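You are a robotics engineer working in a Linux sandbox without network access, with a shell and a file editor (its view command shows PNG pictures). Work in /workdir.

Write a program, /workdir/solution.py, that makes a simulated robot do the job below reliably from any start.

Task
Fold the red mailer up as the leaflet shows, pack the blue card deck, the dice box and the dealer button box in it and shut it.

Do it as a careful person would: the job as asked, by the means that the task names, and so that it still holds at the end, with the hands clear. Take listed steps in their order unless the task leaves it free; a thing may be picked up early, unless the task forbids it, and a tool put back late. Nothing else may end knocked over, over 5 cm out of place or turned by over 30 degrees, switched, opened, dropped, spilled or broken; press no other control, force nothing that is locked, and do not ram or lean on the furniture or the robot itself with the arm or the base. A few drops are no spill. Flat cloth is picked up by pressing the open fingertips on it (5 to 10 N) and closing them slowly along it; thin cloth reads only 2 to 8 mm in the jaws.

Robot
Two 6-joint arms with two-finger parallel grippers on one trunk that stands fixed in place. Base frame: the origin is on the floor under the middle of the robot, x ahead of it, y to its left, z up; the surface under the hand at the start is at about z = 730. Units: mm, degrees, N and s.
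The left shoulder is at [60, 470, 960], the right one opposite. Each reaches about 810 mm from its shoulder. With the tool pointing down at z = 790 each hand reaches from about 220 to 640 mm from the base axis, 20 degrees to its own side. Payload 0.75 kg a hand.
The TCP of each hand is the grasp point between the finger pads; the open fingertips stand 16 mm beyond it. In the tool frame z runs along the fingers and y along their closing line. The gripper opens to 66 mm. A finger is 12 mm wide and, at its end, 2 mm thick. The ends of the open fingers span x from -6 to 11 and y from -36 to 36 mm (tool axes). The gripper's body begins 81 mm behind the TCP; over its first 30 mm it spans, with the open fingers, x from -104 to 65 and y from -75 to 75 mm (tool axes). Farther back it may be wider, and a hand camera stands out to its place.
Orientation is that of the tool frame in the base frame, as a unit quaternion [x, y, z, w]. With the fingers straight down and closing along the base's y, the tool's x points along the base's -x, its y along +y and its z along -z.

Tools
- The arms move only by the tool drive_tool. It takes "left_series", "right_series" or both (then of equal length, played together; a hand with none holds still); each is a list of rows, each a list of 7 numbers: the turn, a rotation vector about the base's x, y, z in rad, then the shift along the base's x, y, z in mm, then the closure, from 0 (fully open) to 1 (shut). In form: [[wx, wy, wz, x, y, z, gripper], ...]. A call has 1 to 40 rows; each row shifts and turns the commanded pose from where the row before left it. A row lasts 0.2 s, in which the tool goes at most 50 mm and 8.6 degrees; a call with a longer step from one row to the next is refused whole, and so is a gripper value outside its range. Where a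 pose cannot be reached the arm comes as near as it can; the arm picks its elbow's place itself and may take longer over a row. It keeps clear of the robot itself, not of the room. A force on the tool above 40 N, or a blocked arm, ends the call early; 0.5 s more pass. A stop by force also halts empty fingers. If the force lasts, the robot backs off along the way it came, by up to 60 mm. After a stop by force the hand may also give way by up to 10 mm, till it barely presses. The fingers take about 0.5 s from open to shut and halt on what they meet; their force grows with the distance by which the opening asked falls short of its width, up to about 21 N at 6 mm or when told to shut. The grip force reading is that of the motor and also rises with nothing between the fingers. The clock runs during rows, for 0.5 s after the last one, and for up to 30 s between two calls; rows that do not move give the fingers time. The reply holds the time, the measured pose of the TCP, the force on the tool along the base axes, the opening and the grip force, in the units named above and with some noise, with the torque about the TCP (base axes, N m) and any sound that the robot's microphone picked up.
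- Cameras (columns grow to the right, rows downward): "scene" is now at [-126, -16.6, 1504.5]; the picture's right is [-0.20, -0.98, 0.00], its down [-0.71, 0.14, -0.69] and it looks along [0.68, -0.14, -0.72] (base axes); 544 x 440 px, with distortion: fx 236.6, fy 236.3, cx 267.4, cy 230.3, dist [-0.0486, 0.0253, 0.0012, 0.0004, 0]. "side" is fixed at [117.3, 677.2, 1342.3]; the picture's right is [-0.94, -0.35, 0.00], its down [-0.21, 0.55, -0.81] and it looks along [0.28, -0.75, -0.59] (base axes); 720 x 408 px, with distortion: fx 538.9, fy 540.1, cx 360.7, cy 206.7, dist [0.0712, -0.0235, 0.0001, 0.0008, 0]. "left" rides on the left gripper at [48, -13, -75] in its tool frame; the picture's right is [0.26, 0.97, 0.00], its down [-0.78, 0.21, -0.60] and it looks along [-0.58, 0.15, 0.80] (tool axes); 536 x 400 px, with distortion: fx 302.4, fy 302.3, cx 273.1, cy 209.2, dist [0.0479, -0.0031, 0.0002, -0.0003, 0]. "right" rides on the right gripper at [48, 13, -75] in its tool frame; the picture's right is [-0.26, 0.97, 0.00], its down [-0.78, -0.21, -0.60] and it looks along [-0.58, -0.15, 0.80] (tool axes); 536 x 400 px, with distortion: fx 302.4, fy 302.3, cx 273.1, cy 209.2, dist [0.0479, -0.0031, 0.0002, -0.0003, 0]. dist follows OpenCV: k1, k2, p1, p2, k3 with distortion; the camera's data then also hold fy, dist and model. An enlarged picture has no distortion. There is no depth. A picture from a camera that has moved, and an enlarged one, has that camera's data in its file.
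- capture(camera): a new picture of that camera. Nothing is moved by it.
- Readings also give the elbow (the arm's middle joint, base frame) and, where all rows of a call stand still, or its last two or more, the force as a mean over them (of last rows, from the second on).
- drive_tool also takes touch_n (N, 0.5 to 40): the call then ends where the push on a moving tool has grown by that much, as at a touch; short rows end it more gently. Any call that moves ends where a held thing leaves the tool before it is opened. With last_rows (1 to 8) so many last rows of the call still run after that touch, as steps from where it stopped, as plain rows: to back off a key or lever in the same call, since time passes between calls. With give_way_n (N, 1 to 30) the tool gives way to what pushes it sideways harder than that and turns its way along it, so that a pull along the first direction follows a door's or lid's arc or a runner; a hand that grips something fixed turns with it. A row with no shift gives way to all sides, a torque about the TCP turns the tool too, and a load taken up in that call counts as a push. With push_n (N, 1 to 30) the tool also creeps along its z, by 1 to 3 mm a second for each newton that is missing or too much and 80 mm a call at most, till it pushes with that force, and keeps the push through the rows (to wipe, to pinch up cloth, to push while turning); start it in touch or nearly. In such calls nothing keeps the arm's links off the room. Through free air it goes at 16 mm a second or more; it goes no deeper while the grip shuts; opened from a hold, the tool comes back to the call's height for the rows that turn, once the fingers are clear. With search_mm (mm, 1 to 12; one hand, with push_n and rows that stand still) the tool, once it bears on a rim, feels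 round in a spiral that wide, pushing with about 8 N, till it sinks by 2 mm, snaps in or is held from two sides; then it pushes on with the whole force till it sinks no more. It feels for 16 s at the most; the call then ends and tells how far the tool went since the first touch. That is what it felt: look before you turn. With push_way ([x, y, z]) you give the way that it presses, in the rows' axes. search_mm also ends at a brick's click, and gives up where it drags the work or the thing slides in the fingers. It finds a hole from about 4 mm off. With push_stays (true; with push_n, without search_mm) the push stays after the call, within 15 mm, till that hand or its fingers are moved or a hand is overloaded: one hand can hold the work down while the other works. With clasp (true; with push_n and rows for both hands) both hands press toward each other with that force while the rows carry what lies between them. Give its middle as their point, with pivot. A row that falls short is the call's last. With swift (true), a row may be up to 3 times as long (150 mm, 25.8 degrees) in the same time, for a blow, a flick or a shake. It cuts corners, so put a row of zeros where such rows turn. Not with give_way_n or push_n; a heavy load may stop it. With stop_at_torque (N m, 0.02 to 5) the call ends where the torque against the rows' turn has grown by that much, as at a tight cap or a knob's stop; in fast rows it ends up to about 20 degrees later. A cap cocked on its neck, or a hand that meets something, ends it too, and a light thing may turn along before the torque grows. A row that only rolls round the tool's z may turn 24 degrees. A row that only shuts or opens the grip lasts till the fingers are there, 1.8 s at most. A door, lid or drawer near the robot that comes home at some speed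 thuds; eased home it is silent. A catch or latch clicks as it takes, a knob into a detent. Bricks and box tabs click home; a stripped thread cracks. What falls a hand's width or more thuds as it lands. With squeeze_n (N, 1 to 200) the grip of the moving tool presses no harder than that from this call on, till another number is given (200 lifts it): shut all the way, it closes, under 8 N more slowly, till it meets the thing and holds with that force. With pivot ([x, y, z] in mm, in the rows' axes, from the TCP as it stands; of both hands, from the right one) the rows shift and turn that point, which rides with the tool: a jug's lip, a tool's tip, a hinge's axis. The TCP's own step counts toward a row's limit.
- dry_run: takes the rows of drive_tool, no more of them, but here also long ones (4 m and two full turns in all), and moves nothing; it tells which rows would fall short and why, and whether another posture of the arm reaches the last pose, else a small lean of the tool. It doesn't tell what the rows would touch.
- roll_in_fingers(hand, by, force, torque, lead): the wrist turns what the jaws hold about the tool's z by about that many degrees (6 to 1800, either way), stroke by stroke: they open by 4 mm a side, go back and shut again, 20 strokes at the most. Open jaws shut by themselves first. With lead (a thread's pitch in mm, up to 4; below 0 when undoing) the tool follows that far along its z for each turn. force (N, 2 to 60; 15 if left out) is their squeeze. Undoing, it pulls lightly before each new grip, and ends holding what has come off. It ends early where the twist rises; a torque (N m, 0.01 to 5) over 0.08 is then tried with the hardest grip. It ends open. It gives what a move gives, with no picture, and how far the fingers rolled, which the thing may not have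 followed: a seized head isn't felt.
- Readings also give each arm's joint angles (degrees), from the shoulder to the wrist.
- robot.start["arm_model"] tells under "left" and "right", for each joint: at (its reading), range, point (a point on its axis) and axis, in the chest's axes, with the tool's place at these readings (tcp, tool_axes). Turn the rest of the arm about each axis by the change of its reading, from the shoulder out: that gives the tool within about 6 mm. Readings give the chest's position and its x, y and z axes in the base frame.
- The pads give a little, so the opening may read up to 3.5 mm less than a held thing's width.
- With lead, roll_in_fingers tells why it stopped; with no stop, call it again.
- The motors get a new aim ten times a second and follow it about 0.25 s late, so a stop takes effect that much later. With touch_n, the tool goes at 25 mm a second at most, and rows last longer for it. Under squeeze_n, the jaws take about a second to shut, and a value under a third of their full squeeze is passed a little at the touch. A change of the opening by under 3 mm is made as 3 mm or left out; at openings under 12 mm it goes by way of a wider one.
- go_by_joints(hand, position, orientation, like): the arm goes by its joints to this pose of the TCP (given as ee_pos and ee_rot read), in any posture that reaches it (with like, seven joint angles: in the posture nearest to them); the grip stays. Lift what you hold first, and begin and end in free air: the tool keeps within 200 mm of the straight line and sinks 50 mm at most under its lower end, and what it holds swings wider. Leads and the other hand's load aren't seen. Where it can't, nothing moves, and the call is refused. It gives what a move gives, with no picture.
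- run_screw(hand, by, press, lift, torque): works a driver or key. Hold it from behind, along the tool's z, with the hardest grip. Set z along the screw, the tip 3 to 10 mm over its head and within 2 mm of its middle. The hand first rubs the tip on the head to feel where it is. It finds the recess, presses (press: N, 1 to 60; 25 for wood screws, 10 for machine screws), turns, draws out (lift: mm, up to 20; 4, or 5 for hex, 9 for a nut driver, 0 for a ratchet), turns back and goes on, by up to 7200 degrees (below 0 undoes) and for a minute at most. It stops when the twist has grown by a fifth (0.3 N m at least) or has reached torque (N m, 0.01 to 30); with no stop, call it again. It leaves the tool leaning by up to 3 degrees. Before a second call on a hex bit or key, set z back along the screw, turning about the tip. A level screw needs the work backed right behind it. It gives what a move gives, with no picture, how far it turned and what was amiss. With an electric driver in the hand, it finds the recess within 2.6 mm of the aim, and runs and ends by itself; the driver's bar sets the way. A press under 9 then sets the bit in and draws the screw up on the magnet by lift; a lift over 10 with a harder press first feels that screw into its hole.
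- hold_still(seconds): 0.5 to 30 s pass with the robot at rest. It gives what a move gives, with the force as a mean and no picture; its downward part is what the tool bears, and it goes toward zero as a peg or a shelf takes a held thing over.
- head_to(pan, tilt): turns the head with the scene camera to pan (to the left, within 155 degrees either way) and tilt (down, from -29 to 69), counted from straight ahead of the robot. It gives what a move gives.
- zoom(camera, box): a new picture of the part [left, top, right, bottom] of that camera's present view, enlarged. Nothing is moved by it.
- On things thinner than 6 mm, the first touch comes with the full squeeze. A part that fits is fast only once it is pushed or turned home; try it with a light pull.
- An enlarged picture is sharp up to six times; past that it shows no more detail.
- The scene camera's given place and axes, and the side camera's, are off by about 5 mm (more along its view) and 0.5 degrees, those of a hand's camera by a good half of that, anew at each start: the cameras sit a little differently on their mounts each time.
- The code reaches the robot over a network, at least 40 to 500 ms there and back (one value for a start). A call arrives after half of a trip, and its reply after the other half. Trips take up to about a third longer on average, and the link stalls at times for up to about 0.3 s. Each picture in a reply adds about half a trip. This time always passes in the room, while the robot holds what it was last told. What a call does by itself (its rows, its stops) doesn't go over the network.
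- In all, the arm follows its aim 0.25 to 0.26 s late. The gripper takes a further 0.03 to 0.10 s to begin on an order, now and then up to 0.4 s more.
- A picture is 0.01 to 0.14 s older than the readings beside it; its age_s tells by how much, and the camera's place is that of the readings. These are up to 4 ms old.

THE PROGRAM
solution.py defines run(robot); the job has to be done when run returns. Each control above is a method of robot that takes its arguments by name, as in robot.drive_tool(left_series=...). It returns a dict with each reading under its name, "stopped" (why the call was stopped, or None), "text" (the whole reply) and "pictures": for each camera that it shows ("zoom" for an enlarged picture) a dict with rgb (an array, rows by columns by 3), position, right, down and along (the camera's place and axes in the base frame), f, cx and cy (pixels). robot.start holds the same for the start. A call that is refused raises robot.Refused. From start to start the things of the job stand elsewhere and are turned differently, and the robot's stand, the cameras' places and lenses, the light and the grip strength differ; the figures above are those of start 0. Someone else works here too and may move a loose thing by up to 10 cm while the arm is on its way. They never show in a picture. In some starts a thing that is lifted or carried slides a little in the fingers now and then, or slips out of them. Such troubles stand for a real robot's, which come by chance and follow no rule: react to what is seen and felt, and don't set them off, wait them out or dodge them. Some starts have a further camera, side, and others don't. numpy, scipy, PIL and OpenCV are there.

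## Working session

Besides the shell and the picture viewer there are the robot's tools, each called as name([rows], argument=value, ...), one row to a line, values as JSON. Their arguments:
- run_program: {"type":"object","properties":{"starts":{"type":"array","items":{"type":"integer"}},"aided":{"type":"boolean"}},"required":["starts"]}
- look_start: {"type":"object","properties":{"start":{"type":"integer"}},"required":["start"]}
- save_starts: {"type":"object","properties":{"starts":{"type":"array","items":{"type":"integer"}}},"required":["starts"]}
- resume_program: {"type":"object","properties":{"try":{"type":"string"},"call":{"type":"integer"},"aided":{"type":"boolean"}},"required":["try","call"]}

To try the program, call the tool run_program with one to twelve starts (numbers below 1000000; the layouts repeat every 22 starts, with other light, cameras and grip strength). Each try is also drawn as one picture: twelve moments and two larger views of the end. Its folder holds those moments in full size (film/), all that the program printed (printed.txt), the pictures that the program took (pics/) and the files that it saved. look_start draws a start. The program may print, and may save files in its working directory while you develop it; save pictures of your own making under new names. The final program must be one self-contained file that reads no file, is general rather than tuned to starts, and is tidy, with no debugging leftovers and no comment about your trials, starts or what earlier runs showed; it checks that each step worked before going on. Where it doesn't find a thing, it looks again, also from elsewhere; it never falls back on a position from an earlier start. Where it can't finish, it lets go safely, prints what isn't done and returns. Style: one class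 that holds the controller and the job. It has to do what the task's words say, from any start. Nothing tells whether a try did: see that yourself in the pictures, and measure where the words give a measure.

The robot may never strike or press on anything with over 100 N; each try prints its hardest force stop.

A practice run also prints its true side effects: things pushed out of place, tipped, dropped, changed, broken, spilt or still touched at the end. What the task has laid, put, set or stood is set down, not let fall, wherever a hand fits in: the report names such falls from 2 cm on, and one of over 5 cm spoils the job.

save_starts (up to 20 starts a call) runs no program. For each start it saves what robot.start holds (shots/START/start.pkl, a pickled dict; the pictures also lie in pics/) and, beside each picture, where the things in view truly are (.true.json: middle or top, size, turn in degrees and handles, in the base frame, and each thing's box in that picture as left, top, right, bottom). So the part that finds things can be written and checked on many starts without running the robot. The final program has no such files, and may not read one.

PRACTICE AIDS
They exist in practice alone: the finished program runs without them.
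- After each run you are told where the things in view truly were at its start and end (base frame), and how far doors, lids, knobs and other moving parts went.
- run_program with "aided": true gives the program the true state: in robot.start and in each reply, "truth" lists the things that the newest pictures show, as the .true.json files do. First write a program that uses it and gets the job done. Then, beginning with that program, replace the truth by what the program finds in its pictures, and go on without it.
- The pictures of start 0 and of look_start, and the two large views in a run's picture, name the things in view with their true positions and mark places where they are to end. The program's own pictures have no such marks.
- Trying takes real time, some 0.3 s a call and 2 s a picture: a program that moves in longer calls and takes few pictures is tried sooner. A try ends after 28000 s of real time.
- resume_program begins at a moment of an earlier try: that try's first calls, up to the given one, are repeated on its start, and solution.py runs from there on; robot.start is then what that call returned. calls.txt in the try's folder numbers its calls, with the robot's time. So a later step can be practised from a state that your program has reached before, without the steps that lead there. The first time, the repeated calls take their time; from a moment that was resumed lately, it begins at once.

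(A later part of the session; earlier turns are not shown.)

run_program(starts=[110,112,113,114,116,118,120,121,122,124,126,128], aided=true)

```text
start 110: the program ran to its end; ended at 1186 s after 505 calls; force stops 1, the hardest at 40 N; side effects: none; picture: runs/077_start110/film.png
truly, at the start (base frame, mm): red mailer middle [312.0, -46.0, 731.0], turned -83.0 degrees; blue card deck middle [551.0, 269.0, 739.0], turned -101.0 degrees; red mailer inside top [316.0, -45.0, 733.0], turned -83.0 degrees; dice box middle [527.0, -208.0, 739.0], turned 27.0 degrees; dealer button box middle [532.0, -305.0, 738.0], turned 78.0 degrees; red mailer left outer wall middle [295.0, 86.0, 731.0], turned to -0.0 degrees (shut 90.0, open 0.0); red mailer left back ear middle [388.0, 86.0, 731.0], turned to 0.0 degrees (shut 90.0, open 0.0); red mailer left wall top middle [291.0, 123.0, 731.0], turned to 0.0 degrees (shut 90.0, open 0.0); red mailer right outer wall middle [329.0, -177.0, 731.0], turned to -0.0 degrees (shut 90.0, open 0.0); red mailer right back ear middle [418.0, -155.0, 731.0], turned to 0.0 degrees (shut 90.0, open 0.0); red mailer right wall top middle [333.0, -214.0, 731.0], turned to 0.0 degrees (shut 90.0, open 0.0); red mailer left inner wall middle [286.0, 159.0, 731.0], turned to 0.0 degrees (shut 90.0, open 0.0); red mailer right inner wall middle [338.0, -251.0, 731.0], turned to 0.0 degrees (shut 90.0, open 0.0); red mailer left front ear middle [206.0, 63.0, 731.0], turned to -0.0 degrees (shut 90.0, open 0.0); red mailer right front ear middle [236.0, -178.0, 731.0], turned to -0.0 degrees (shut 90.0, open 0.0); red mailer left lid wing middle [481.0, 89.0, 731.0], turned to 0.0 degrees (shut 90.0, open 0.0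)
truly, at the end (base frame, mm): red mailer middle [370.0, 7.0, 731.0], turned -91.0 degrees; blue card deck middle [371.0, 34.0, 742.0], turned -90.0 degrees; red mailer inside top [374.0, 7.0, 733.0], turned -91.0 degrees; dice box middle [373.0, -31.0, 742.0], turned -1.0 degrees; dealer button box middle [370.0, 35.0, 759.0], turned 88.0 degrees; red mailer left wall top middle [371.0, 102.0, 799.0], turned to 93.0 degrees (shut 90.0, open 0.0); red mailer right wall top middle [368.0, -88.0, 799.0], turned to 92.3 degrees (shut 90.0, open 0.0); red mailer left front ear middle [338.0, 103.0, 764.0], turned to 89.5 degrees (shut 90.0, open 0.0); red mailer left outer wall middle [371.0, 105.0, 766.0], turned to 89.6 degrees (shut 90.0, open 0.0); red mailer left inner wall middle [371.0, 98.0, 766.0], turned to 86.4 degrees (shut 90.0, open 0.0); red mailer right front ear middle [335.0, -88.0, 764.0], turned to 89.5 degrees (shut 90.0, open 0.0); red mailer left lid wing middle [372.0, 93.0, 772.0], turned to 91.5 degrees (shut 90.0, open 0.0); red mailer right outer wall middle [368.0, -92.0, 766.0], turned to 89.6 degrees (shut 90.0, open 0.0); red mailer left back ear middle [403.0, 101.0, 764.0], turned to 89.5 degrees (shut 90.0, open 0.0); red mailer right inner wall middle [368.0, -85.0, 766.0], turned to 87.1 degrees (shut 90.0, open 0.0); red mailer right back ear middle [400.0, -89.0, 764.0], turned to 89.5 degrees (shut 90.0, open 0.0)
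truly, parts that move: red mailer left outer wall turns from 90 (shut) to 0 (open) degrees: -0 at the start, -0 to 90.4 on the way, 89.6 at the end; red mailer left back ear turns from 90 (shut) to 0 (open) degrees: 0 at the start, -19.1 to 157.1 on the way, 89.5 at the end; red mailer left wall top turns from 90 (shut) to 0 (open) degrees: 0 at the start, -0.9 to 98.5 on the way, 93 at the end; red mailer right outer wall turns from 90 (shut) to 0 (open) degrees: -0 at the start, -0 to 90.4 on the way, 89.6 at the end; red mailer right back ear turns from 90 (shut) to 0 (open) degrees: 0 at the start, -19.1 to 161.7 on the way, 89.5 at the end; red mailer right wall top turns from 90 (shut) to 0 (open) degrees: 0 at the start, -0.9 to 99.2 on the way, 92.3 at the end; red mailer left inner wall turns from 90 (shut) to 0 (open) degrees: 0 at the start, -0.1 to 107.6 on the way, 86.4 at the end; red mailer right inner wall turns from 90 (shut) to 0 (open) degrees: 0 at the start, -0.2 to 109.9 on the way, 87.1 at the end

start 112: the program ran to its end; ended at 1292 s after 477 calls; force stops 3, the hardest at 40 N; side effects: none; picture: runs/077_start112/film.png
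truly, at the start (base frame, mm): red mailer middle [296.0, -7.0, 731.0], turned -60.0 degrees; blue card deck middle [459.0, 239.0, 739.0], turned 41.0 degrees; red mailer inside top [299.0, -5.0, 733.0], turned -60.0 degrees; dice box middle [395.0, -288.0, 739.0], turned 5.0 degrees; dealer button box middle [574.0, -313.0, 738.0], turned 63.0 degrees; red mailer left back ear middle [315.0, 144.0, 731.0], turned to 0.0 degrees (shut 90.0, open 0.0); red mailer back wall middle [377.0, 39.0, 731.0], turned to -0.0 degrees (shut 90.0, open 0.0); red mailer left lid wing middle [401.0, 182.0, 731.0], turned to 0.0 degrees (shut 90.0, open 0.0); red mailer left outer wall middle [230.0, 108.0, 731.0], turned to -0.0 degrees (shut 90.0, open 0.0); red mailer left wall top middle [212.0, 141.0, 731.0], turned to 0.0 degrees (shut 90.0, open 0.0); red mailer lid middle [456.0, 84.0, 731.0], turned to -0.0 degrees (shut 90.0, open 0.0); red mailer left inner wall middle [194.0, 173.0, 731.0], turned to 0.0 degrees (shut 90.0, open 0.0); red mailer right inner wall middle [397.0, -187.0, 731.0], turned to 0.0 degrees (shut 90.0, open 0.0); red mailer right wall top middle [379.0, -155.0, 731.0], turned to 0.0 degrees (shut 90.0, open 0.0); red mailer left front ear middle [156.0, 54.0, 731.0], turned to -0.0 degrees (shut 90.0, open 0.0); red mailer right outer wall middle [361.0, -122.0, 731.0], turned to -0.0 degrees (shut 90.0, open 0.0)
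truly, at the end (base frame, mm): red mailer middle [364.0, -2.0, 731.0], turned -91.0 degrees; blue card deck middle [366.0, 28.0, 742.0], turned 89.0 degrees; red mailer inside top [368.0, -2.0, 733.0], turned -91.0 degrees; dice box middle [367.0, -39.0, 742.0], turned -1.0 degrees; dealer button box middle [369.0, 26.0, 759.0], turned 89.0 degrees; red mailer right wall top middle [362.0, -97.0, 799.0], turned to 92.9 degrees (shut 90.0, open 0.0); red mailer left wall top middle [365.0, 94.0, 799.0], turned to 93.1 degrees (shut 90.0, open 0.0); red mailer right front ear middle [329.0, -96.0, 765.0], turned to 89.5 degrees (shut 90.0, open 0.0); red mailer right outer wall middle [362.0, -100.0, 766.0], turned to 89.6 degrees (shut 90.0, open 0.0); red mailer right inner wall middle [362.0, -93.0, 766.0], turned to 86.5 degrees (shut 90.0, open 0.0); red mailer left front ear middle [332.0, 94.0, 765.0], turned to 89.5 degrees (shut 90.0, open 0.0); red mailer left outer wall middle [365.0, 97.0, 766.0], turned to 89.6 degrees (shut 90.0, open 0.0); red mailer right back ear middle [394.0, -97.0, 764.0], turned to 89.5 degrees (shut 90.0, open 0.0); red mailer right lid wing middle [364.0, -85.0, 772.0], turned to 99.0 degrees (shut 90.0, open 0.0); red mailer left inner wall middle [365.0, 90.0, 766.0], turned to 86.3 degrees (shut 90.0, open 0.0); red mailer left lid wing middle [366.0, 84.0, 772.0], turned to 93.2 degrees (shut 90.0, open 0.0)
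truly, parts that move: red mailer left back ear turns from 90 (shut) to 0 (open) degrees: 0 at the start, -20.2 to 159.7 on the way, 89.5 at the end; red mailer back wall turns from 90 (shut) to 0 (open) degrees: -0 at the start, -0 to 144.6 on the way, 91.1 at the end; red mailer left lid wing turns from 90 (shut) to 0 (open) degrees: 0 at the start, 0 to 172 on the way, 93.2 at the end; red mailer left outer wall turns from 90 (shut) to 0 (open) degrees: -0 at the start, -0.1 to 90.4 on the way, 89.6 at the end; red mailer left wall top turns from 90 (shut) to 0 (open) degrees: 0 at the start, -1 to 99.6 on the way, 93.1 at the end; red mailer lid turns from 90 (shut) to 0 (open) degrees: -0 at the start, -34.8 to 91.2 on the way, 91.2 at the end; red mailer left inner wall turns from 90 (shut) to 0 (open) degrees: 0 at the start, -0.1 to 110.1 on the way, 86.3 at the end; red mailer right inner wall turns from 90 (shut) to 0 (open) degrees: 0 at the start, -0.1 to 110.1 on the way, 86.5 at the end

start 113: the program ran to its end; ended at 1096 s after 468 calls; force stops 0; side effects: none; picture: runs/077_start113/film.png
truly, at the start (base frame, mm): red mailer middle [261.0, -151.0, 731.0], turned -108.0 degrees; blue card deck middle [435.0, 97.0, 739.0], turned 102.0 degrees; red mailer inside top [265.0, -153.0, 733.0], turned -108.0 degrees; dice box middle [556.0, -379.0, 739.0], turned 164.0 degrees; dealer button box middle [379.0, -431.0, 738.0], turned 155.0 degrees; red mailer left outer wall middle [302.0, -26.0, 731.0], turned to -0.0 degrees (shut 90.0, open 0.0); red mailer left wall top middle [314.0, 10.0, 731.0], turned to 0.0 degrees (shut 90.0, open 0.0); red mailer left inner wall middle [325.0, 45.0, 731.0], turned to 0.0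 degrees (shut 90.0, open 0.0); red mailer left front ear middle [212.0, -8.0, 731.0], turned to -0.0 degrees (shut 90.0, open 0.0); red mailer left back ear middle [386.0, -65.0, 731.0], turned to 0.0 degrees (shut 90.0, open 0.0); red mailer right back ear middle [310.0, -295.0, 731.0], turned to 0.0 degrees (shut 90.0, open 0.0); red mailer right lid wing middle [401.0, -316.0, 731.0], turned to 0.0 degrees (shut 90.0, open 0.0); red mailer front wall middle [173.0, -123.0, 731.0], turned to 0.0 degrees (shut 90.0, open 0.0); red mailer right wall top middle [208.0, -313.0, 731.0], turned to 0.0 degrees (shut 90.0, open 0.0); red mailer right inner wall middle [197.0, -348.0, 731.0], turned to 0.0 degrees (shut 90.0, open 0.0); red mailer right outer wall middle [220.0, -277.0, 731.0], turned to -0.0 degrees (shut 90.0, open 0.0)
truly, at the end (base frame, mm): red mailer middle [362.0, -5.0, 731.0], turned -92.0 degrees; blue card deck middle [366.0, 24.0, 742.0], turned 88.0 degrees; red mailer inside top [366.0, -5.0, 733.0], turned -92.0 degrees; dice box middle [366.0, -47.0, 742.0], turned 178.0 degrees; dealer button box middle [367.0, 24.0, 759.0], turned 178.0 degrees; red mailer right wall top middle [359.0, -100.0, 799.0], turned to 92.8 degrees (shut 90.0, open 0.0); red mailer right outer wall middle [359.0, -103.0, 766.0], turned to 89.6 degrees (shut 90.0, open 0.0); red mailer right front ear middle [326.0, -99.0, 765.0], turned to 89.5 degrees (shut 90.0, open 0.0); red mailer left wall top middle [365.0, 90.0, 799.0], turned to 93.9 degrees (shut 90.0, open 0.0); red mailer right inner wall middle [359.0, -96.0, 766.0], turned to 86.5 degrees (shut 90.0, open 0.0); red mailer right back ear middle [391.0, -101.0, 764.0], turned to 89.5 degrees (shut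 90.0, open 0.0); red mailer right lid wing middle [361.0, -88.0, 772.0], turned to 99.0 degrees (shut 90.0, open 0.0); red mailer left front ear middle [332.0, 91.0, 765.0], turned to 89.5 degrees (shut 90.0, open 0.0); red mailer left outer wall middle [365.0, 94.0, 766.0], turned to 89.6 degrees (shut 90.0, open 0.0); red mailer left inner wall middle [365.0, 87.0, 766.0], turned to 85.5 degrees (shut 90.0, open 0.0); red mailer left lid wing middle [366.0, 81.0, 772.0], turned to 92.0 degrees (shut 90.0, open 0.0)
truly, parts that move: red mailer left outer wall turns from 90 (shut) to 0 (open) degrees: -0 at the start, -0.1 to 90.4 on the way, 89.6 at the end; red mailer left wall top turns from 90 (shut) to 0 (open) degrees: 0 at the start, -0.5 to 99.8 on the way, 93.9 at the end; red mailer left inner wall turns from 90 (shut) to 0 (open) degrees: 0 at the start, -0.1 to 107.5 on the way, 85.5 at the end; red mailer left front ear turns from 90 (shut) to 0 (open) degrees: -0 at the start, -73 to 165.9 on the way, 89.5 at the end; red mailer left back ear turns from 90 (shut) to 0 (open) degrees: 0 at the start, -17.7 to 157 on the way, 89.5 at the end; red mailer right back ear turns from 90 (shut) to 0 (open) degrees: 0 at the start, -17.7 to 159.4 on the way, 89.5 at the end; red mailer right lid wing turns from 90 (shut) to 0 (open) degrees: 0 at the start, -1.5 to 172 on the way, 99 at the end; red mailer front wall turns from 90 (shut) to 0 (open) degrees: 0 at the start, 0 to 159.9 on the way, 89.2 at the end

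start 114: the program ran to its end; ended at 1196 s after 493 calls; force stops 0; side effects: none; picture: runs/077_start114/film.png
truly, at the start (base frame, mm): red mailer middle [273.0, -51.0, 731.0], turned -110.0 degrees; blue card deck middle [570.0, 262.0, 739.0], turned -48.0 degrees; red mailer inside top [277.0, -52.0, 733.0], turned -110.0 degrees; dice box middle [559.0, -289.0, 739.0], turned 116.0 degrees; dealer button box middle [305.0, -308.0, 738.0], turned 23.0 degrees; red mailer right lid wing middle [408.0, -220.0, 731.0], turned to 0.0 degrees (shut 90.0, open 0.0); red mailer left outer wall middle [319.0, 74.0, 731.0], turned to -0.0 degrees (shut 90.0, open 0.0); red mailer left wall top middle [331.0, 109.0, 731.0], turned to 0.0 degrees (shut 90.0, open 0.0); red mailer right back ear middle [318.0, -196.0, 731.0], turned to 0.0 degrees (shut 90.0, open 0.0); red mailer left inner wall middle [344.0, 143.0, 731.0], turned to 0.0 degrees (shut 90.0, open 0.0); red mailer left back ear middle [401.0, 32.0, 731.0], turned to 0.0 degrees (shut 90.0, open 0.0); red mailer left front ear middle [229.0, 95.0, 731.0], turned to -0.0 degrees (shut 90.0, open 0.0); red mailer right wall top middle [215.0, -210.0, 731.0], turned to 0.0 degrees (shut 90.0, open 0.0); red mailer right inner wall middle [203.0, -245.0, 731.0], turned to 0.0 degrees (shut 90.0, open 0.0); red mailer right outer wall middle [228.0, -175.0, 731.0], turned to -0.0 degrees (shut 90.0, open 0.0); red mailer lid middle [447.0, -114.0, 731.0], turned to -0.0 degrees (shut 90.0, open 0.0)
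truly, at the end (base frame, mm): red mailer middle [351.0, 0.0, 731.0], turned -92.0 degrees; blue card deck middle [352.0, 29.0, 742.0], turned -92.0 degrees; red mailer inside top [355.0, 0.0, 733.0], turned -92.0 degrees; dice box middle [351.0, -36.0, 742.0], turned 178.0 degrees; dealer button box middle [353.0, 27.0, 759.0], turned -3.0 degrees; red mailer right wall top middle [347.0, -95.0, 799.0], turned to 92.7 degrees (shut 90.0, open 0.0); red mailer left wall top middle [355.0, 95.0, 799.0], turned to 93.9 degrees (shut 90.0, open 0.0); red mailer right outer wall middle [347.0, -98.0, 766.0], turned to 89.6 degrees (shut 90.0, open 0.0); red mailer right front ear middle [314.0, -94.0, 765.0], turned to 89.5 degrees (shut 90.0, open 0.0); red mailer left front ear middle [322.0, 96.0, 765.0], turned to 89.5 degrees (shut 90.0, open 0.0); red mailer left outer wall middle [355.0, 98.0, 766.0], turned to 89.6 degrees (shut 90.0, open 0.0); red mailer right inner wall middle [348.0, -91.0, 766.0], turned to 86.7 degrees (shut 90.0, open 0.0); red mailer right back ear middle [379.0, -96.0, 764.0], turned to 89.5 degrees (shut 90.0, open 0.0); red mailer left inner wall middle [355.0, 91.0, 766.0], turned to 85.5 degrees (shut 90.0, open 0.0); red mailer right lid wing middle [349.0, -83.0, 772.0], turned to 98.7 degrees (shut 90.0, open 0.0); red mailer left lid wing middle [356.0, 86.0, 772.0], turned to 91.3 degrees (shut 90.0, open 0.0)
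truly, parts that move: red mailer right lid wing turns from 90 (shut) to 0 (open) degrees: 0 at the start, -1.5 to 172 on the way, 98.7 at the end; red mailer left outer wall turns from 90 (shut) to 0 (open) degrees: -0 at the start, -0 to 90.4 on the way, 89.6 at the end; red mailer left wall top turns from 90 (shut) to 0 (open) degrees: 0 at the start, -1.2 to 99.8 on the way, 93.9 at the end; red mailer right back ear turns from 90 (shut) to 0 (open) degrees: 0 at the start, -23.6 to 158.9 on the way, 89.5 at the end; red mailer left inner wall turns from 90 (shut) to 0 (open) degrees: 0 at the start, 0 to 106.2 on the way, 85.5 at the end; red mailer left back ear turns from 90 (shut) to 0 (open) degrees: 0 at the start, -23.6 to 161.2 on the way, 89.5 at the end; red mailer left front ear turns from 90 (shut) to 0 (open) degrees: -0 at the start, -65.4 to 163.8 on the way, 89.5 at the end; red mailer right wall top turns from 90 (shut) to 0 (open) degrees: 0 at the start, -0.6 to 99.2 on the way, 92.7 at the end

start 116: the program ran to its end; ended at 1224 s after 462 calls; force stops 0; side effects: none; picture: runs/077_start116/film.png
truly, at the start (base frame, mm): red mailer middle [277.0, -158.0, 731.0], turned -60.0 degrees; blue card deck middle [453.0, 101.0, 739.0], turned 60.0 degrees; red mailer inside top [280.0, -156.0, 733.0], turned -60.0 degrees; dice box middle [528.0, -331.0, 739.0], turned 83.0 degrees; dealer button box middle [400.0, -409.0, 738.0], turned 23.0 degrees; red mailer left back ear middle [295.0, -7.0, 731.0], turned to 0.0 degrees (shut 90.0, open 0.0); red mailer left outer wall middle [211.0, -44.0, 731.0], turned to -0.0 degrees (shut 90.0, open 0.0); red mailer left wall top middle [192.0, -11.0, 731.0],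 turned to 0.0 degrees (shut 90.0, open 0.0); red mailer back wall middle [358.0, -111.0, 731.0], turned to -0.0 degrees (shut 90.0, open 0.0); red mailer left lid wing middle [380.0, 32.0, 731.0], turned to 0.0 degrees (shut 90.0, open 0.0); red mailer left inner wall middle [173.0, 20.0, 731.0], turned to 0.0 degrees (shut 90.0, open 0.0); red mailer lid middle [437.0, -66.0, 731.0], turned to -0.0 degrees (shut 90.0, open 0.0); red mailer left front ear middle [137.0, -99.0, 731.0], turned to -0.0 degrees (shut 90.0, open 0.0); red mailer right inner wall middle [381.0, -337.0, 731.0], turned to 0.0 degrees (shut 90.0, open 0.0); red mailer right wall top middle [362.0, -305.0, 731.0], turned to 0.0 degrees (shut 90.0, open 0.0); red mailer front wall middle [197.0, -205.0, 731.0], turned to 0.0 degrees (shut 90.0, open 0.0)
truly, at the end (base frame, mm): red mailer middle [379.0, 4.0, 731.0], turned -90.0 degrees; blue card deck middle [381.0, 31.0, 742.0], turned 92.0 degrees; red mailer inside top [383.0, 4.0, 733.0], turned -90.0 degrees; dice box middle [383.0, -34.0, 742.0], turned 2.0 degrees; dealer button box middle [381.0, 32.0, 759.0], turned 1.0 degrees; red mailer left wall top middle [378.0, 99.0, 799.0], turned to 93.2 degrees (shut 90.0, open 0.0); red mailer left front ear middle [345.0, 99.0, 765.0], turned to 89.5 degrees (shut 90.0, open 0.0); red mailer left outer wall middle [378.0, 102.0, 766.0], turned to 89.6 degrees (shut 90.0, open 0.0); red mailer right wall top middle [379.0, -92.0, 799.0], turned to 92.4 degrees (shut 90.0, open 0.0); red mailer left inner wall middle [378.0, 95.0, 766.0], turned to 86.2 degrees (shut 90.0, open 0.0); red mailer left lid wing middle [379.0, 89.0, 772.0], turned to 94.1 degrees (shut 90.0, open 0.0);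 red mailer right front ear middle [346.0, -92.0, 765.0], turned to 89.5 degrees (shut 90.0, open 0.0); red mailer left back ear middle [410.0, 99.0, 764.0], turned to 89.5 degrees (shut 90.0, open 0.0); red mailer right outer wall middle [379.0, -95.0, 766.0], turned to 89.6 degrees (shut 90.0, open 0.0); red mailer right inner wall middle [379.0, -88.0, 766.0], turned to 87.0 degrees (shut 90.0, open 0.0); red mailer right lid wing middle [380.0, -79.0, 772.0], turned to 99.2 degrees (shut 90.0, open 0.0)
truly, parts that move: red mailer left back ear turns from 90 (shut) to 0 (open) degrees: 0 at the start, -20.4 to 158.2 on the way, 89.5 at the end; red mailer left outer wall turns from 90 (shut) to 0 (open) degrees: -0 at the start, -0 to 90.5 on the way, 89.6 at the end; red mailer left wall top turns from 90 (shut) to 0 (open) degrees: 0 at the start, -1.2 to 99.7 on the way, 93.2 at the end; red mailer back wall turns from 90 (shut) to 0 (open) degrees: -0 at the start, -0 to 144.7 on the way, 91.1 at the end; red mailer left lid wing turns from 90 (shut) to 0 (open) degrees: 0 at the start, 0 to 172 on the way, 94.1 at the end; red mailer left inner wall turns from 90 (shut) to 0 (open) degrees: 0 at the start, 0 to 110.2 on the way, 86.2 at the end; red mailer lid turns from 90 (shut) to 0 (open) degrees: -0 at the start, -35 to 91.2 on the way, 91.2 at the end; red mailer left front ear turns from 90 (shut) to 0 (open) degrees: -0 at the start, -75 to 164.5 on the way, 89.5 at the end

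start 118: the program ran to its end; ended at 1095 s after 474 calls; force stops 0; side effects: none; picture: runs/077_start118/film.png
truly, at the start (base frame, mm): red mailer middle [313.0, 26.0, 731.0], turned -75.0 degrees; blue card deck middle [434.0, 261.0, 739.0], turned 104.0 degrees; red mailer inside top [317.0, 27.0, 733.0], turned -75.0 degrees; dice box middle [487.0, -166.0, 739.0], turned 102.0 degrees; dealer button box middle [425.0, -296.0, 738.0], turned -20.0 degrees; red mailer right wall top middle [357.0, -138.0, 731.0], turned to 0.0 degrees (shut 90.0, open 0.0); red mailer right inner wall middle [366.0, -173.0, 731.0], turned to 0.0 degrees (shut 90.0, open 0.0); red mailer right outer wall middle [347.0, -102.0, 731.0], turned to -0.0 degrees (shut 90.0, open 0.0); red mailer right front ear middle [256.0, -114.0, 731.0], turned to -0.0 degrees (shut 90.0, open 0.0); red mailer left back ear middle [371.0, 167.0, 731.0], turned to 0.0 degrees (shut 90.0, open 0.0); red mailer left outer wall middle [280.0, 155.0, 731.0], turned to -0.0 degrees (shut 90.0, open 0.0); red mailer back wall middle [404.0, 50.0, 731.0], turned to -0.0 degrees (shut 90.0, open 0.0); red mailer left wall top middle [270.0, 191.0, 731.0], turned to 0.0 degrees (shut 90.0, open 0.0); red mailer right back ear middle [433.0, -68.0, 731.0], turned to 0.0 degrees (shut 90.0, open 0.0); red mailer left inner wall middle [261.0, 226.0, 731.0], turned to 0.0 degrees (shut 90.0, open 0.0); red mailer left lid wing middle [464.0, 182.0, 731.0], turned to 0.0 degrees (shut 90.0, open 0.0)
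truly, at the end (base frame, mm): red mailer middle [370.0, -2.0, 731.0], turned -92.0 degrees; blue card deck middle [372.0, 26.0, 742.0], turned 88.0 degrees; red mailer inside top [374.0, -2.0, 733.0], turned -92.0 degrees; dice box middle [361.0, -39.0, 742.0], turned 178.0 degrees; dealer button box middle [372.0, 28.0, 759.0], turned -2.0 degrees; red mailer left wall top middle [372.0, 94.0, 799.0], turned to 93.8 degrees (shut 90.0, open 0.0); red mailer right wall top middle [367.0, -97.0, 799.0], turned to 92.5 degrees (shut 90.0, open 0.0); red mailer left front ear middle [339.0, 94.0, 765.0], turned to 89.5 degrees (shut 90.0, open 0.0); red mailer left outer wall middle [372.0, 97.0, 766.0], turned to 89.6 degrees (shut 90.0, open 0.0); red mailer right front ear middle [334.0, -96.0, 765.0], turned to 89.5 degrees (shut 90.0, open 0.0); red mailer right outer wall middle [367.0, -100.0, 766.0], turned to 89.6 degrees (shut 90.0, open 0.0); red mailer left inner wall middle [372.0, 90.0, 766.0], turned to 85.6 degrees (shut 90.0, open 0.0); red mailer left lid wing middle [373.0, 84.0, 772.0], turned to 92.2 degrees (shut 90.0, open 0.0); red mailer right inner wall middle [367.0, -93.0, 766.0], turned to 86.9 degrees (shut 90.0, open 0.0); red mailer left back ear middle [404.0, 93.0, 764.0], turned to 89.5 degrees (shut 90.0, open 0.0); red mailer right lid wing middle [368.0, -85.0, 772.0], turned to 99.1 degrees (shut 90.0, open 0.0)
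truly, parts that move: red mailer right wall top turns from 90 (shut) to 0 (open) degrees: 0 at the start, -1.3 to 99.6 on the way, 92.5 at the end; red mailer right inner wall turns from 90 (shut) to 0 (open) degrees: 0 at the start, -0.1 to 109.9 on the way, 86.9 at the end; red mailer right outer wall turns from 90 (shut) to 0 (open) degrees: -0 at the start, -0.1 to 90.4 on the way, 89.6 at the end; red mailer right front ear turns from 90 (shut) to 0 (open) degrees: -0 at the start, -66.6 to 168.3 on the way, 89.5 at the end; red mailer left back ear turns from 90 (shut) to 0 (open) degrees: 0 at the start, -17.8 to 158.3 on the way, 89.5 at the end; red mailer left outer wall turns from 90 (shut) to 0 (open) degrees: -0 at the start, -0 to 90.4 on the way, 89.6 at the end; red mailer back wall turns from 90 (shut) to 0 (open) degrees: -0 at the start, -0.1 to 143.8 on the way, 91.1 at the end; red mailer left wall top turns from 90 (shut) to 0 (open) degrees: 0 at the start, -0.1 to 99.9 on the way, 93.8 at the end

start 120: the program ran to its end; ended at 1290 s after 519 calls; force stops 1, the hardest at 40 N; side effects: none; picture: runs/077_start120/film.png
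truly, at the start (base frame, mm): red mailer middle [291.0, -114.0, 731.0], turned -97.0 degrees; blue card deck middle [513.0, 92.0, 739.0], turned 106.0 degrees; red mailer inside top [295.0, -115.0, 733.0], turned -97.0 degrees; dice box middle [549.0, -316.0, 739.0], turned -57.0 degrees; dealer button box middle [404.0, -350.0, 738.0], turned -47.0 degrees; red mailer left wall top middle [312.0, 54.0, 731.0], turned to 0.0 degrees (shut 90.0, open 0.0); red mailer left outer wall middle [307.0, 17.0, 731.0], turned to -0.0 degrees (shut 90.0, open 0.0); red mailer left inner wall middle [317.0, 91.0, 731.0], turned to 0.0 degrees (shut 90.0, open 0.0); red mailer left back ear middle [397.0, -5.0, 731.0], turned to 0.0 degrees (shut 90.0, open 0.0); red mailer left front ear middle [215.0, 18.0, 731.0], turned to -0.0 degrees (shut 90.0, open 0.0); red mailer left lid wing middle [488.0, -26.0, 731.0], turned to 0.0 degrees (shut 90.0, open 0.0); red mailer back wall middle [383.0, -126.0, 731.0], turned to -0.0 degrees (shut 90.0, open 0.0); red mailer front wall middle [199.0, -103.0, 731.0], turned to 0.0 degrees (shut 90.0, open 0.0); red mailer right lid wing middle [460.0, -249.0, 731.0], turned to 0.0 degrees (shut 90.0, open 0.0); red mailer lid middle [474.0, -137.0, 731.0], turned to -0.0 degrees (shut 90.0, open 0.0); red mailer right back ear middle [366.0, -246.0, 731.0], turned to 0.0 degrees (shut 90.0, open 0.0)
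truly, at the end (base frame, mm): red mailer middle [363.0, 6.0, 731.0], turned -91.0 degrees; blue card deck middle [364.0, 34.0, 742.0], turned 89.0 degrees; red mailer inside top [367.0, 6.0, 733.0], turned -91.0 degrees; dice box middle [365.0, -33.0, 742.0], turned -2.0 degrees; dealer button box middle [363.0, 34.0, 759.0], turned -91.0 degrees; red mailer left wall top middle [365.0, 101.0, 800.0], turned to 86.2 degrees (shut 90.0, open 0.0); red mailer right wall top middle [362.0, -89.0, 800.0], turned to 84.4 degrees (shut 90.0, open 0.0); red mailer left front ear middle [332.0, 102.0, 765.0], turned to 89.5 degrees (shut 90.0, open 0.0); red mailer left outer wall middle [365.0, 104.0, 766.0], turned to 89.6 degrees (shut 90.0, open 0.0); red mailer right outer wall middle [362.0, -93.0, 766.0], turned to 89.6 degrees (shut 90.0, open 0.0); red mailer right front ear middle [329.0, -89.0, 765.0], turned to 89.5 degrees (shut 90.0, open 0.0); red mailer left inner wall middle [365.0, 97.0, 766.0], turned to 93.2 degrees (shut 90.0, open 0.0); red mailer right inner wall middle [362.0, -85.0, 767.0], turned to 94.9 degrees (shut 90.0, open 0.0); red mailer left lid wing middle [366.0, 92.0, 772.0], turned to 92.6 degrees (shut 90.0, open 0.0); red mailer right back ear middle [394.0, -90.0, 764.0], turned to 89.5 degrees (shut 90.0, open 0.0); red mailer left back ear middle [397.0, 101.0, 764.0], turned to 89.5 degrees (shut 90.0, open 0.0)
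truly, parts that move: red mailer left wall top turns from 90 (shut) to 0 (open) degrees: 0 at the start, -1.3 to 99.5 on the way, 86.2 at the end; red mailer left outer wall turns from 90 (shut) to 0 (open) degrees: -0 at the start, -0.1 to 90.4 on the way, 89.6 at the end; red mailer left inner wall turns from 90 (shut) to 0 (open) degrees: 0 at the start, -0.1 to 107.2 on the way, 93.2 at the end; red mailer left back ear turns from 90 (shut) to 0 (open) degrees: 0 at the start, -19.4 to 156.2 on the way, 89.5 at the end; red mailer left front ear turns from 90 (shut) to 0 (open) degrees: -0 at the start, -61.4 to 164.1 on the way, 89.5 at the end; red mailer left lid wing turns from 90 (shut) to 0 (open) degrees: 0 at the start, 0 to 172 on the way, 92.6 at the end; red mailer back wall turns from 90 (shut) to 0 (open) degrees: -0 at the start, -0.1 to 144.3 on the way, 91.1 at the end; red mailer front wall turns from 90 (shut) to 0 (open) degrees: 0 at the start, 0 to 156.2 on the way, 89.2 at the end

start 121: the program ran to its end; ended at 1148 s after 482 calls; force stops 0; side effects: none; picture: runs/077_start121/film.png
truly, at the start (base frame, mm): red mailer middle [279.0, -91.0, 731.0], turned -113.0 degrees; blue card deck middle [435.0, 173.0, 739.0], turned 160.0 degrees; red mailer inside top [282.0, -92.0, 733.0], turned -113.0 degrees; dice box middle [400.0, -391.0, 739.0], turned 131.0 degrees; dealer button box middle [581.0, -332.0, 738.0], turned -90.0 degrees; red mailer right back ear middle [316.0, -238.0, 731.0], turned to 0.0 degrees (shut 90.0, open 0.0); red mailer right inner wall middle [199.0, -281.0, 731.0], turned to 0.0 degrees (shut 90.0, open 0.0); red mailer right wall top middle [213.0, -247.0, 731.0],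 turned to 0.0 degrees (shut 90.0, open 0.0); red mailer right lid wing middle [406.0, -266.0, 731.0], turned to 0.0 degrees (shut 90.0, open 0.0); red mailer right outer wall middle [227.0, -213.0, 731.0], turned to -0.0 degrees (shut 90.0, open 0.0); red mailer left outer wall middle [330.0, 32.0, 731.0], turned to -0.0 degrees (shut 90.0, open 0.0); red mailer left front ear middle [241.0, 57.0, 731.0], turned to -0.0 degrees (shut 90.0, open 0.0); red mailer left wall top middle [344.0, 66.0, 731.0], turned to 0.0 degrees (shut 90.0, open 0.0); red mailer front wall middle [193.0, -55.0, 731.0], turned to 0.0 degrees (shut 90.0, open 0.0); red mailer left back ear middle [410.0, -14.0, 731.0], turned to 0.0 degrees (shut 90.0, open 0.0); red mailer left inner wall middle [358.0, 100.0, 731.0], turned to 0.0 degrees (shut 90.0, open 0.0)
truly, at the end (base frame, mm): red mailer middle [371.0, 6.0, 731.0], turned -88.0 degrees; blue card deck middle [372.0, 33.0, 742.0], turned 92.0 degrees; red mailer inside top [375.0, 6.0, 733.0], turned -88.0 degrees; dice box middle [375.0, -31.0, 742.0], turned -177.0 degrees; dealer button box middle [372.0, 33.0, 759.0], turned -88.0 degrees; red mailer left wall top middle [367.0, 101.0, 799.0], turned to 91.1 degrees (shut 90.0, open 0.0); red mailer right wall top middle [374.0, -89.0, 799.0], turned to 92.6 degrees (shut 90.0, open 0.0); red mailer left front ear middle [334.0, 100.0, 765.0], turned to 89.5 degrees (shut 90.0, open 0.0); red mailer right front ear middle [341.0, -90.0, 765.0], turned to 89.5 degrees (shut 90.0, open 0.0); red mailer left outer wall middle [367.0, 105.0, 766.0], turned to 89.6 degrees (shut 90.0, open 0.0); red mailer right outer wall middle [374.0, -92.0, 766.0], turned to 89.6 degrees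 (shut 90.0, open 0.0); red mailer left inner wall middle [368.0, 98.0, 766.0], turned to 88.3 degrees (shut 90.0, open 0.0); red mailer right inner wall middle [374.0, -85.0, 766.0], turned to 86.8 degrees (shut 90.0, open 0.0); red mailer left lid wing middle [369.0, 92.0, 772.0], turned to 92.5 degrees (shut 90.0, open 0.0); red mailer left back ear middle [399.0, 102.0, 764.0], turned to 89.5 degrees (shut 90.0, open 0.0); red mailer right lid wing middle [375.0, -77.0, 772.0], turned to 98.7 degrees (shut 90.0, open 0.0)
truly, parts that move: red mailer right back ear turns from 90 (shut) to 0 (open) degrees: 0 at the start, -21.8 to 156.5 on the way, 89.5 at the end; red mailer right inner wall turns from 90 (shut) to 0 (open) degrees: 0 at the start, -0.1 to 111.2 on the way, 86.8 at the end; red mailer right wall top turns from 90 (shut) to 0 (open) degrees: 0 at the start, -0.6 to 98 on the way, 92.6 at the end; red mailer right lid wing turns from 90 (shut) to 0 (open) degrees: 0 at the start, -1.1 to 172 on the way, 98.7 at the end; red mailer right outer wall turns from 90 (shut) to 0 (open) degrees: -0 at the start, -0 to 90.3 on the way, 89.6 at the end; red mailer left outer wall turns from 90 (shut) to 0 (open) degrees: -0 at the start, -0.1 to 90.4 on the way, 89.6 at the end; red mailer left front ear turns from 90 (shut) to 0 (open) degrees: -0 at the start, -67.5 to 166.2 on the way, 89.5 at the end; red mailer left wall top turns from 90 (shut) to 0 (open) degrees: 0 at the start, -0.6 to 98.4 on the way, 91.1 at the end

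start 122: the program ran to its end; ended at 1160 s after 500 calls; force stops 0; side effects: none; picture: runs/077_start122/film.png
truly, at the start (base frame, mm): red mailer middle [264.0, 22.0, 731.0], turned -108.0 degrees; blue card deck middle [515.0, 314.0, 739.0], turned -142.0 degrees; red mailer inside top [268.0, 21.0, 733.0], turned -108.0 degrees; dice box middle [431.0, -311.0, 739.0], turned 71.0 degrees; dealer button box middle [515.0, -197.0, 738.0], turned -17.0 degrees; red mailer right lid wing middle [406.0, -141.0, 731.0], turned to 0.0 degrees (shut 90.0, open 0.0); red mailer right back ear middle [315.0, -121.0, 731.0], turned to 0.0 degrees (shut 90.0, open 0.0); red mailer left back ear middle [388.0, 110.0, 731.0], turned to 0.0 degrees (shut 90.0, open 0.0); red mailer left outer wall middle [304.0, 149.0, 731.0], turned to -0.0 degrees (shut 90.0, open 0.0); red mailer left wall top middle [316.0, 184.0, 731.0], turned to 0.0 degrees (shut 90.0, open 0.0); red mailer back wall middle [353.0, -6.0, 731.0], turned to -0.0 degrees (shut 90.0, open 0.0); red mailer left inner wall middle [327.0, 219.0, 731.0], turned to 0.0 degrees (shut 90.0, open 0.0); red mailer lid middle [440.0, -33.0, 731.0], turned to -0.0 degrees (shut 90.0, open 0.0); red mailer left lid wing middle [474.0, 73.0, 731.0], turned to 0.0 degrees (shut 90.0, open 0.0); red mailer right wall top middle [213.0, -139.0, 731.0], turned to 0.0 degrees (shut 90.0, open 0.0); red mailer right outer wall middle [224.0, -104.0, 731.0], turned to -0.0 degrees (shut 90.0, open 0.0)
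truly, at the end (base frame, mm): red mailer middle [364.0, 3.0, 731.0], turned -91.0 degrees; blue card deck middle [365.0, 27.0, 742.0], turned -90.0 degrees; red mailer inside top [368.0, 3.0, 733.0], turned -91.0 degrees; dice box middle [365.0, -37.0, 742.0], turned 0.0 degrees; dealer button box middle [361.0, 30.0, 759.0], turned 1.0 degrees; red mailer right wall top middle [363.0, -93.0, 799.0], turned to 92.3 degrees (shut 90.0, open 0.0); red mailer left wall top middle [365.0, 98.0, 799.0], turned to 92.8 degrees (shut 90.0, open 0.0); red mailer right front ear middle [330.0, -92.0, 764.0], turned to 89.5 degrees (shut 90.0, open 0.0); red mailer right outer wall middle [363.0, -96.0, 766.0], turned to 89.6 degrees (shut 90.0, open 0.0); red mailer left front ear middle [332.0, 98.0, 764.0], turned to 89.5 degrees (shut 90.0, open 0.0); red mailer left outer wall middle [365.0, 101.0, 766.0], turned to 89.6 degrees (shut 90.0, open 0.0); red mailer right inner wall middle [363.0, -89.0, 766.0], turned to 87.1 degrees (shut 90.0, open 0.0); red mailer left inner wall middle [365.0, 94.0, 766.0], turned to 86.6 degrees (shut 90.0, open 0.0); red mailer right back ear middle [395.0, -93.0, 764.0], turned to 89.5 degrees (shut 90.0, open 0.0); red mailer right lid wing middle [364.0, -80.0, 772.0], turned to 98.9 degrees (shut 90.0, open 0.0); red mailer left lid wing middle [366.0, 88.0, 772.0], turned to 93.2 degrees (shut 90.0, open 0.0)
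truly, parts that move: red mailer right lid wing turns from 90 (shut) to 0 (open) degrees: 0 at the start, -1.4 to 172 on the way, 98.9 at the end; red mailer right back ear turns from 90 (shut) to 0 (open) degrees: 0 at the start, -21.4 to 156.8 on the way, 89.5 at the end; red mailer left back ear turns from 90 (shut) to 0 (open) degrees: 0 at the start, -21.4 to 158.2 on the way, 89.5 at the end; red mailer left outer wall turns from 90 (shut) to 0 (open) degrees: -0 at the start, -0.1 to 90.4 on the way, 89.6 at the end; red mailer left wall top turns from 90 (shut) to 0 (open) degrees: 0 at the start, -1.1 to 99.8 on the way, 92.8 at the end; red mailer back wall turns from 90 (shut) to 0 (open) degrees: -0 at the start, -0.1 to 145.2 on the way, 91.1 at the end; red mailer left inner wall turns from 90 (shut) to 0 (open) degrees: 0 at the start, -0.1 to 110.6 on the way, 86.6 at the end; red mailer lid turns from 90 (shut) to 0 (open) degrees: -0 at the start, -30.8 to 91.2 on the way, 91.2 at the end

start 124: the program ran to its end; ended at 1118 s after 468 calls; force stops 0; side effects: none; picture: runs/077_start124/film.png
truly, at the start (base frame, mm): red mailer middle [264.0, -138.0, 731.0], turned -75.0 degrees; blue card deck middle [464.0, 213.0, 739.0], turned -22.0 degrees; red mailer inside top [268.0, -137.0, 733.0], turned -75.0 degrees; dice box middle [441.0, -311.0, 739.0], turned 18.0 degrees; dealer button box middle [558.0, -305.0, 738.0], turned 117.0 degrees; red mailer left back ear middle [321.0, 3.0, 731.0], turned to 0.0 degrees (shut 90.0, open 0.0); red mailer left lid wing middle [413.0, 19.0, 731.0], turned to 0.0 degrees (shut 90.0, open 0.0); red mailer right inner wall middle [318.0, -337.0, 731.0], turned to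 0.0 degrees (shut 90.0, open 0.0); red mailer left outer wall middle [230.0, -10.0, 731.0], turned to -0.0 degrees (shut 90.0, open 0.0); red mailer right wall top middle [308.0, -302.0, 731.0], turned to 0.0 degrees (shut 90.0, open 0.0); red mailer left wall top middle [220.0, 26.0, 731.0], turned to 0.0 degrees (shut 90.0, open 0.0); red mailer back wall middle [354.0, -114.0, 731.0], turned to -0.0 degrees (shut 90.0, open 0.0); red mailer right back ear middle [384.0, -231.0, 731.0], turned to 0.0 degrees (shut 90.0, open 0.0); red mailer left inner wall middle [210.0, 62.0, 731.0], turned to 0.0 degrees (shut 90.0, open 0.0); red mailer lid middle [442.0, -90.0, 731.0], turned to -0.0 degrees (shut 90.0, open 0.0); red mailer right outer wall middle [299.0, -266.0, 731.0], turned to -0.0 degrees (shut 90.0, open 0.0)
truly, at the end (base frame, mm): red mailer middle [372.0, 6.0, 731.0], turned -91.0 degrees; blue card deck middle [373.0, 35.0, 742.0], turned -92.0 degrees; red mailer inside top [376.0, 6.0, 733.0], turned -91.0 degrees; dice box middle [373.0, -31.0, 742.0], turned -2.0 degrees; dealer button box middle [374.0, 32.0, 759.0], turned 88.0 degrees; red mailer left wall top middle [374.0, 101.0, 799.0], turned to 93.5 degrees (shut 90.0, open 0.0); red mailer right wall top middle [370.0, -89.0, 799.0], turned to 92.2 degrees (shut 90.0, open 0.0); red mailer left front ear middle [341.0, 102.0, 765.0], turned to 89.5 degrees (shut 90.0, open 0.0); red mailer left outer wall middle [374.0, 104.0, 766.0], turned to 89.6 degrees (shut 90.0, open 0.0); red mailer right front ear middle [337.0, -88.0, 765.0], turned to 89.5 degrees (shut 90.0, open 0.0); red mailer right outer wall middle [370.0, -93.0, 766.0], turned to 89.6 degrees (shut 90.0, open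 0.0); red mailer left inner wall middle [374.0, 97.0, 766.0], turned to 85.9 degrees (shut 90.0, open 0.0); red mailer left lid wing middle [375.0, 92.0, 772.0], turned to 91.9 degrees (shut 90.0, open 0.0); red mailer right inner wall middle [370.0, -85.0, 766.0], turned to 87.2 degrees (shut 90.0, open 0.0); red mailer left back ear middle [406.0, 100.0, 764.0], turned to 89.5 degrees (shut 90.0, open 0.0); red mailer right back ear middle [402.0, -90.0, 764.0], turned to 89.5 degrees (shut 90.0, open 0.0)
truly, parts that move: red mailer left back ear turns from 90 (shut) to 0 (open) degrees: 0 at the start, -16.1 to 156.8 on the way, 89.5 at the end; red mailer left lid wing turns from 90 (shut) to 0 (open) degrees: 0 at the start, 0 to 172 on the way, 91.9 at the end; red mailer right inner wall turns from 90 (shut) to 0 (open) degrees: 0 at the start, 0 to 110.6 on the way, 87.2 at the end; red mailer left outer wall turns from 90 (shut) to 0 (open) degrees: -0 at the start, -0.1 to 90.4 on the way, 89.6 at the end; red mailer right wall top turns from 90 (shut) to 0 (open) degrees: 0 at the start, -0.7 to 99.1 on the way, 92.2 at the end; red mailer left wall top turns from 90 (shut) to 0 (open) degrees: 0 at the start, -0.6 to 99.5 on the way, 93.5 at the end; red mailer back wall turns from 90 (shut) to 0 (open) degrees: -0 at the start, -0.1 to 142.9 on the way, 91.1 at the end; red mailer right back ear turns from 90 (shut) to 0 (open) degrees: 0 at the start, -16.1 to 158.6 on the way, 89.5 at the end

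start 126: the program ran to its end; ended at 1067 s after 452 calls; force stops 1, the hardest at 40 N; side effects: none; picture: runs/077_start126/film.png
truly, at the start (base frame, mm): red mailer middle [282.0, -85.0, 731.0], turned -84.0 degrees; blue card deck middle [555.0, 157.0, 739.0], turned 20.0 degrees; red mailer inside top [286.0, -85.0, 733.0], turned -84.0 degrees; dice box middle [526.0, -262.0, 739.0], turned 161.0 degrees; dealer button box middle [515.0, -362.0, 738.0], turned -150.0 degrees; red mailer right inner wall middle [302.0, -291.0, 731.0], turned to 0.0 degrees (shut 90.0, open 0.0); red mailer right wall top middle [299.0, -255.0, 731.0], turned to 0.0 degrees (shut 90.0, open 0.0); red mailer right outer wall middle [295.0, -217.0, 731.0], turned to -0.0 degrees (shut 90.0, open 0.0); red mailer left outer wall middle [269.0, 46.0, 731.0], turned to -0.0 degrees (shut 90.0, open 0.0); red mailer right back ear middle [385.0, -197.0, 731.0], turned to 0.0 degrees (shut 90.0, open 0.0); red mailer left wall top middle [266.0, 84.0, 731.0], turned to 0.0 degrees (shut 90.0, open 0.0); red mailer left back ear middle [362.0, 44.0, 731.0], turned to 0.0 degrees (shut 90.0, open 0.0); red mailer left inner wall middle [262.0, 120.0, 731.0], turned to 0.0 degrees (shut 90.0, open 0.0); red mailer left front ear middle [179.0, 26.0, 731.0], turned to -0.0 degrees (shut 90.0, open 0.0); red mailer right front ear middle [203.0, -215.0, 731.0], turned to -0.0 degrees (shut 90.0, open 0.0); red mailer right lid wing middle [477.0, -179.0, 731.0], turned to 0.0 degrees (shut 90.0, open 0.0)
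truly, at the end (base frame, mm): red mailer middle [373.0, 11.0, 731.0], turned -90.0 degrees; blue card deck middle [371.0, 37.0, 742.0], turned 90.0 degrees; red mailer inside top [377.0, 11.0, 733.0], turned -90.0 degrees; dice box middle [374.0, -24.0, 742.0], turned 179.0 degrees; dealer button box middle [374.0, 40.0, 759.0], turned -180.0 degrees; red mailer left wall top middle [372.0, 106.0, 799.0], turned to 93.2 degrees (shut 90.0, open 0.0); red mailer right wall top middle [373.0, -84.0, 799.0], turned to 92.2 degrees (shut 90.0, open 0.0); red mailer left front ear middle [339.0, 106.0, 765.0], turned to 89.5 degrees (shut 90.0, open 0.0); red mailer left outer wall middle [372.0, 109.0, 766.0], turned to 89.6 degrees (shut 90.0, open 0.0); red mailer left inner wall middle [372.0, 102.0, 766.0], turned to 86.2 degrees (shut 90.0, open 0.0); red mailer right front ear middle [340.0, -84.0, 765.0], turned to 89.5 degrees (shut 90.0, open 0.0); red mailer left lid wing middle [374.0, 97.0, 772.0], turned to 92.0 degrees (shut 90.0, open 0.0); red mailer right outer wall middle [373.0, -88.0, 766.0], turned to 89.6 degrees (shut 90.0, open 0.0); red mailer left back ear middle [404.0, 106.0, 764.0], turned to 89.5 degrees (shut 90.0, open 0.0); red mailer right inner wall middle [373.0, -81.0, 766.0], turned to 87.2 degrees (shut 90.0, open 0.0); red mailer right lid wing middle [374.0, -72.0, 772.0], turned to 99.8 degrees (shut 90.0, open 0.0)
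truly, parts that move: red mailer right inner wall turns from 90 (shut) to 0 (open) degrees: 0 at the start, -0.2 to 110.2 on the way, 87.2 at the end; red mailer right wall top turns from 90 (shut) to 0 (open) degrees: 0 at the start, -0.9 to 98.2 on the way, 92.2 at the end; red mailer right outer wall turns from 90 (shut) to 0 (open) degrees: -0 at the start, -0 to 90.4 on the way, 89.6 at the end; red mailer left outer wall turns from 90 (shut) to 0 (open) degrees: -0 at the start, -0.1 to 90.4 on the way, 89.6 at the end; red mailer right back ear turns from 90 (shut) to 0 (open) degrees: 0 at the start, -19 to 159.9 on the way, 89.5 at the end; red mailer left wall top turns from 90 (shut) to 0 (open) degrees: 0 at the start, -1.1 to 99.9 on the way, 93.2 at the end; red mailer left back ear turns from 90 (shut) to 0 (open) degrees: 0 at the start, -19 to 160 on the way, 89.5 at the end; red mailer left inner wall turns from 90 (shut) to 0 (open) degrees: 0 at the start, -0.1 to 110.5 on the way, 86.2 at the end

start 128: the program ran to its end; ended at 1157 s after 461 calls; force stops 0; side effects: none; picture: runs/077_start128/film.png
truly, at the start (base frame, mm): red mailer middle [291.0, -24.0, 731.0], turned -99.0 degrees; blue card deck middle [513.0, 262.0, 739.0], turned 125.0 degrees; red mailer inside top [294.0, -25.0, 733.0], turned -99.0 degrees; dice box middle [578.0, -252.0, 739.0], turned -34.0 degrees; dealer button box middle [402.0, -305.0, 738.0], turned -48.0 degrees; red mailer right lid wing middle [455.0, -165.0, 731.0], turned to 0.0 degrees (shut 90.0, open 0.0); red mailer right back ear middle [361.0, -159.0, 731.0], turned to 0.0 degrees (shut 90.0, open 0.0); red mailer right wall top middle [263.0, -192.0, 731.0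], turned to 0.0 degrees (shut 90.0, open 0.0); red mailer right inner wall middle [257.0, -228.0, 731.0], turned to 0.0 degrees (shut 90.0, open 0.0); red mailer right outer wall middle [269.0, -155.0, 731.0], turned to -0.0 degrees (shut 90.0, open 0.0); red mailer lid middle [473.0, -54.0, 731.0], turned to -0.0 degrees (shut 90.0, open 0.0); red mailer back wall middle [382.0, -39.0, 731.0], turned to -0.0 degrees (shut 90.0, open 0.0); red mailer left outer wall middle [312.0, 107.0, 731.0], turned to -0.0 degrees (shut 90.0, open 0.0); red mailer left wall top middle [318.0, 144.0, 731.0], turned to 0.0 degrees (shut 90.0, open 0.0); red mailer tuck flap middle [559.0, -68.0, 731.0], turned to -0.0 degrees (shut 90.0, open 0.0); red mailer left back ear middle [401.0, 81.0, 731.0], turned to 0.0 degrees (shut 90.0, open 0.0)
truly, at the end (base frame, mm): red mailer middle [359.0, 6.0, 731.0], turned -91.0 degrees; blue card deck middle [361.0, 33.0, 742.0], turned 90.0 degrees; red mailer inside top [363.0, 6.0, 733.0], turned -91.0 degrees; dice box middle [359.0, -30.0, 742.0], turned -1.0 degrees; dealer button box middle [363.0, 35.0, 759.0], turned -91.0 degrees; red mailer left wall top middle [360.0, 101.0, 800.0], turned to 85.8 degrees (shut 90.0, open 0.0); red mailer right wall top middle [358.0, -89.0, 799.0], turned to 91.6 degrees (shut 90.0, open 0.0); red mailer left front ear middle [327.0, 102.0, 765.0], turned to 89.5 degrees (shut 90.0, open 0.0); red mailer left outer wall middle [360.0, 105.0, 766.0], turned to 89.6 degrees (shut 90.0, open 0.0); red mailer left inner wall middle [360.0, 97.0, 767.0], turned to 93.6 degrees (shut 90.0, open 0.0); red mailer right front ear middle [325.0, -89.0, 765.0], turned to 89.5 degrees (shut 90.0,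 open 0.0); red mailer right outer wall middle [358.0, -92.0, 766.0], turned to 89.6 degrees (shut 90.0, open 0.0); red mailer left lid wing middle [361.0, 91.0, 772.0], turned to 94.1 degrees (shut 90.0, open 0.0); red mailer left back ear middle [392.0, 101.0, 764.0], turned to 89.5 degrees (shut 90.0, open 0.0); red mailer right inner wall middle [358.0, -85.0, 766.0], turned to 87.8 degrees (shut 90.0, open 0.0); red mailer right back ear middle [390.0, -89.0, 764.0], turned to 89.5 degrees (shut 90.0, open 0.0)
truly, parts that move: red mailer right lid wing turns from 90 (shut) to 0 (open) degrees: 0 at the start, -1.4 to 172 on the way, 99 at the end; red mailer right back ear turns from 90 (shut) to 0 (open) degrees: 0 at the start, -19.7 to 157.3 on the way, 89.5 at the end; red mailer right wall top turns from 90 (shut) to 0 (open) degrees: 0 at the start, -0.4 to 99.2 on the way, 91.6 at the end; red mailer right inner wall turns from 90 (shut) to 0 (open) degrees: 0 at the start, -0.1 to 112.1 on the way, 87.8 at the end; red mailer right outer wall turns from 90 (shut) to 0 (open) degrees: -0 at the start, -0.1 to 90.4 on the way, 89.6 at the end; red mailer lid turns from 90 (shut) to 0 (open) degrees: -0 at the start, -33.8 to 91.2 on the way, 91.2 at the end; red mailer back wall turns from 90 (shut) to 0 (open) degrees: -0 at the start, -0.1 to 144.4 on the way, 91.1 at the end; red mailer left outer wall turns from 90 (shut) to 0 (open) degrees: -0 at the start, -0 to 90.4 on the way, 89.6 at the end
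```

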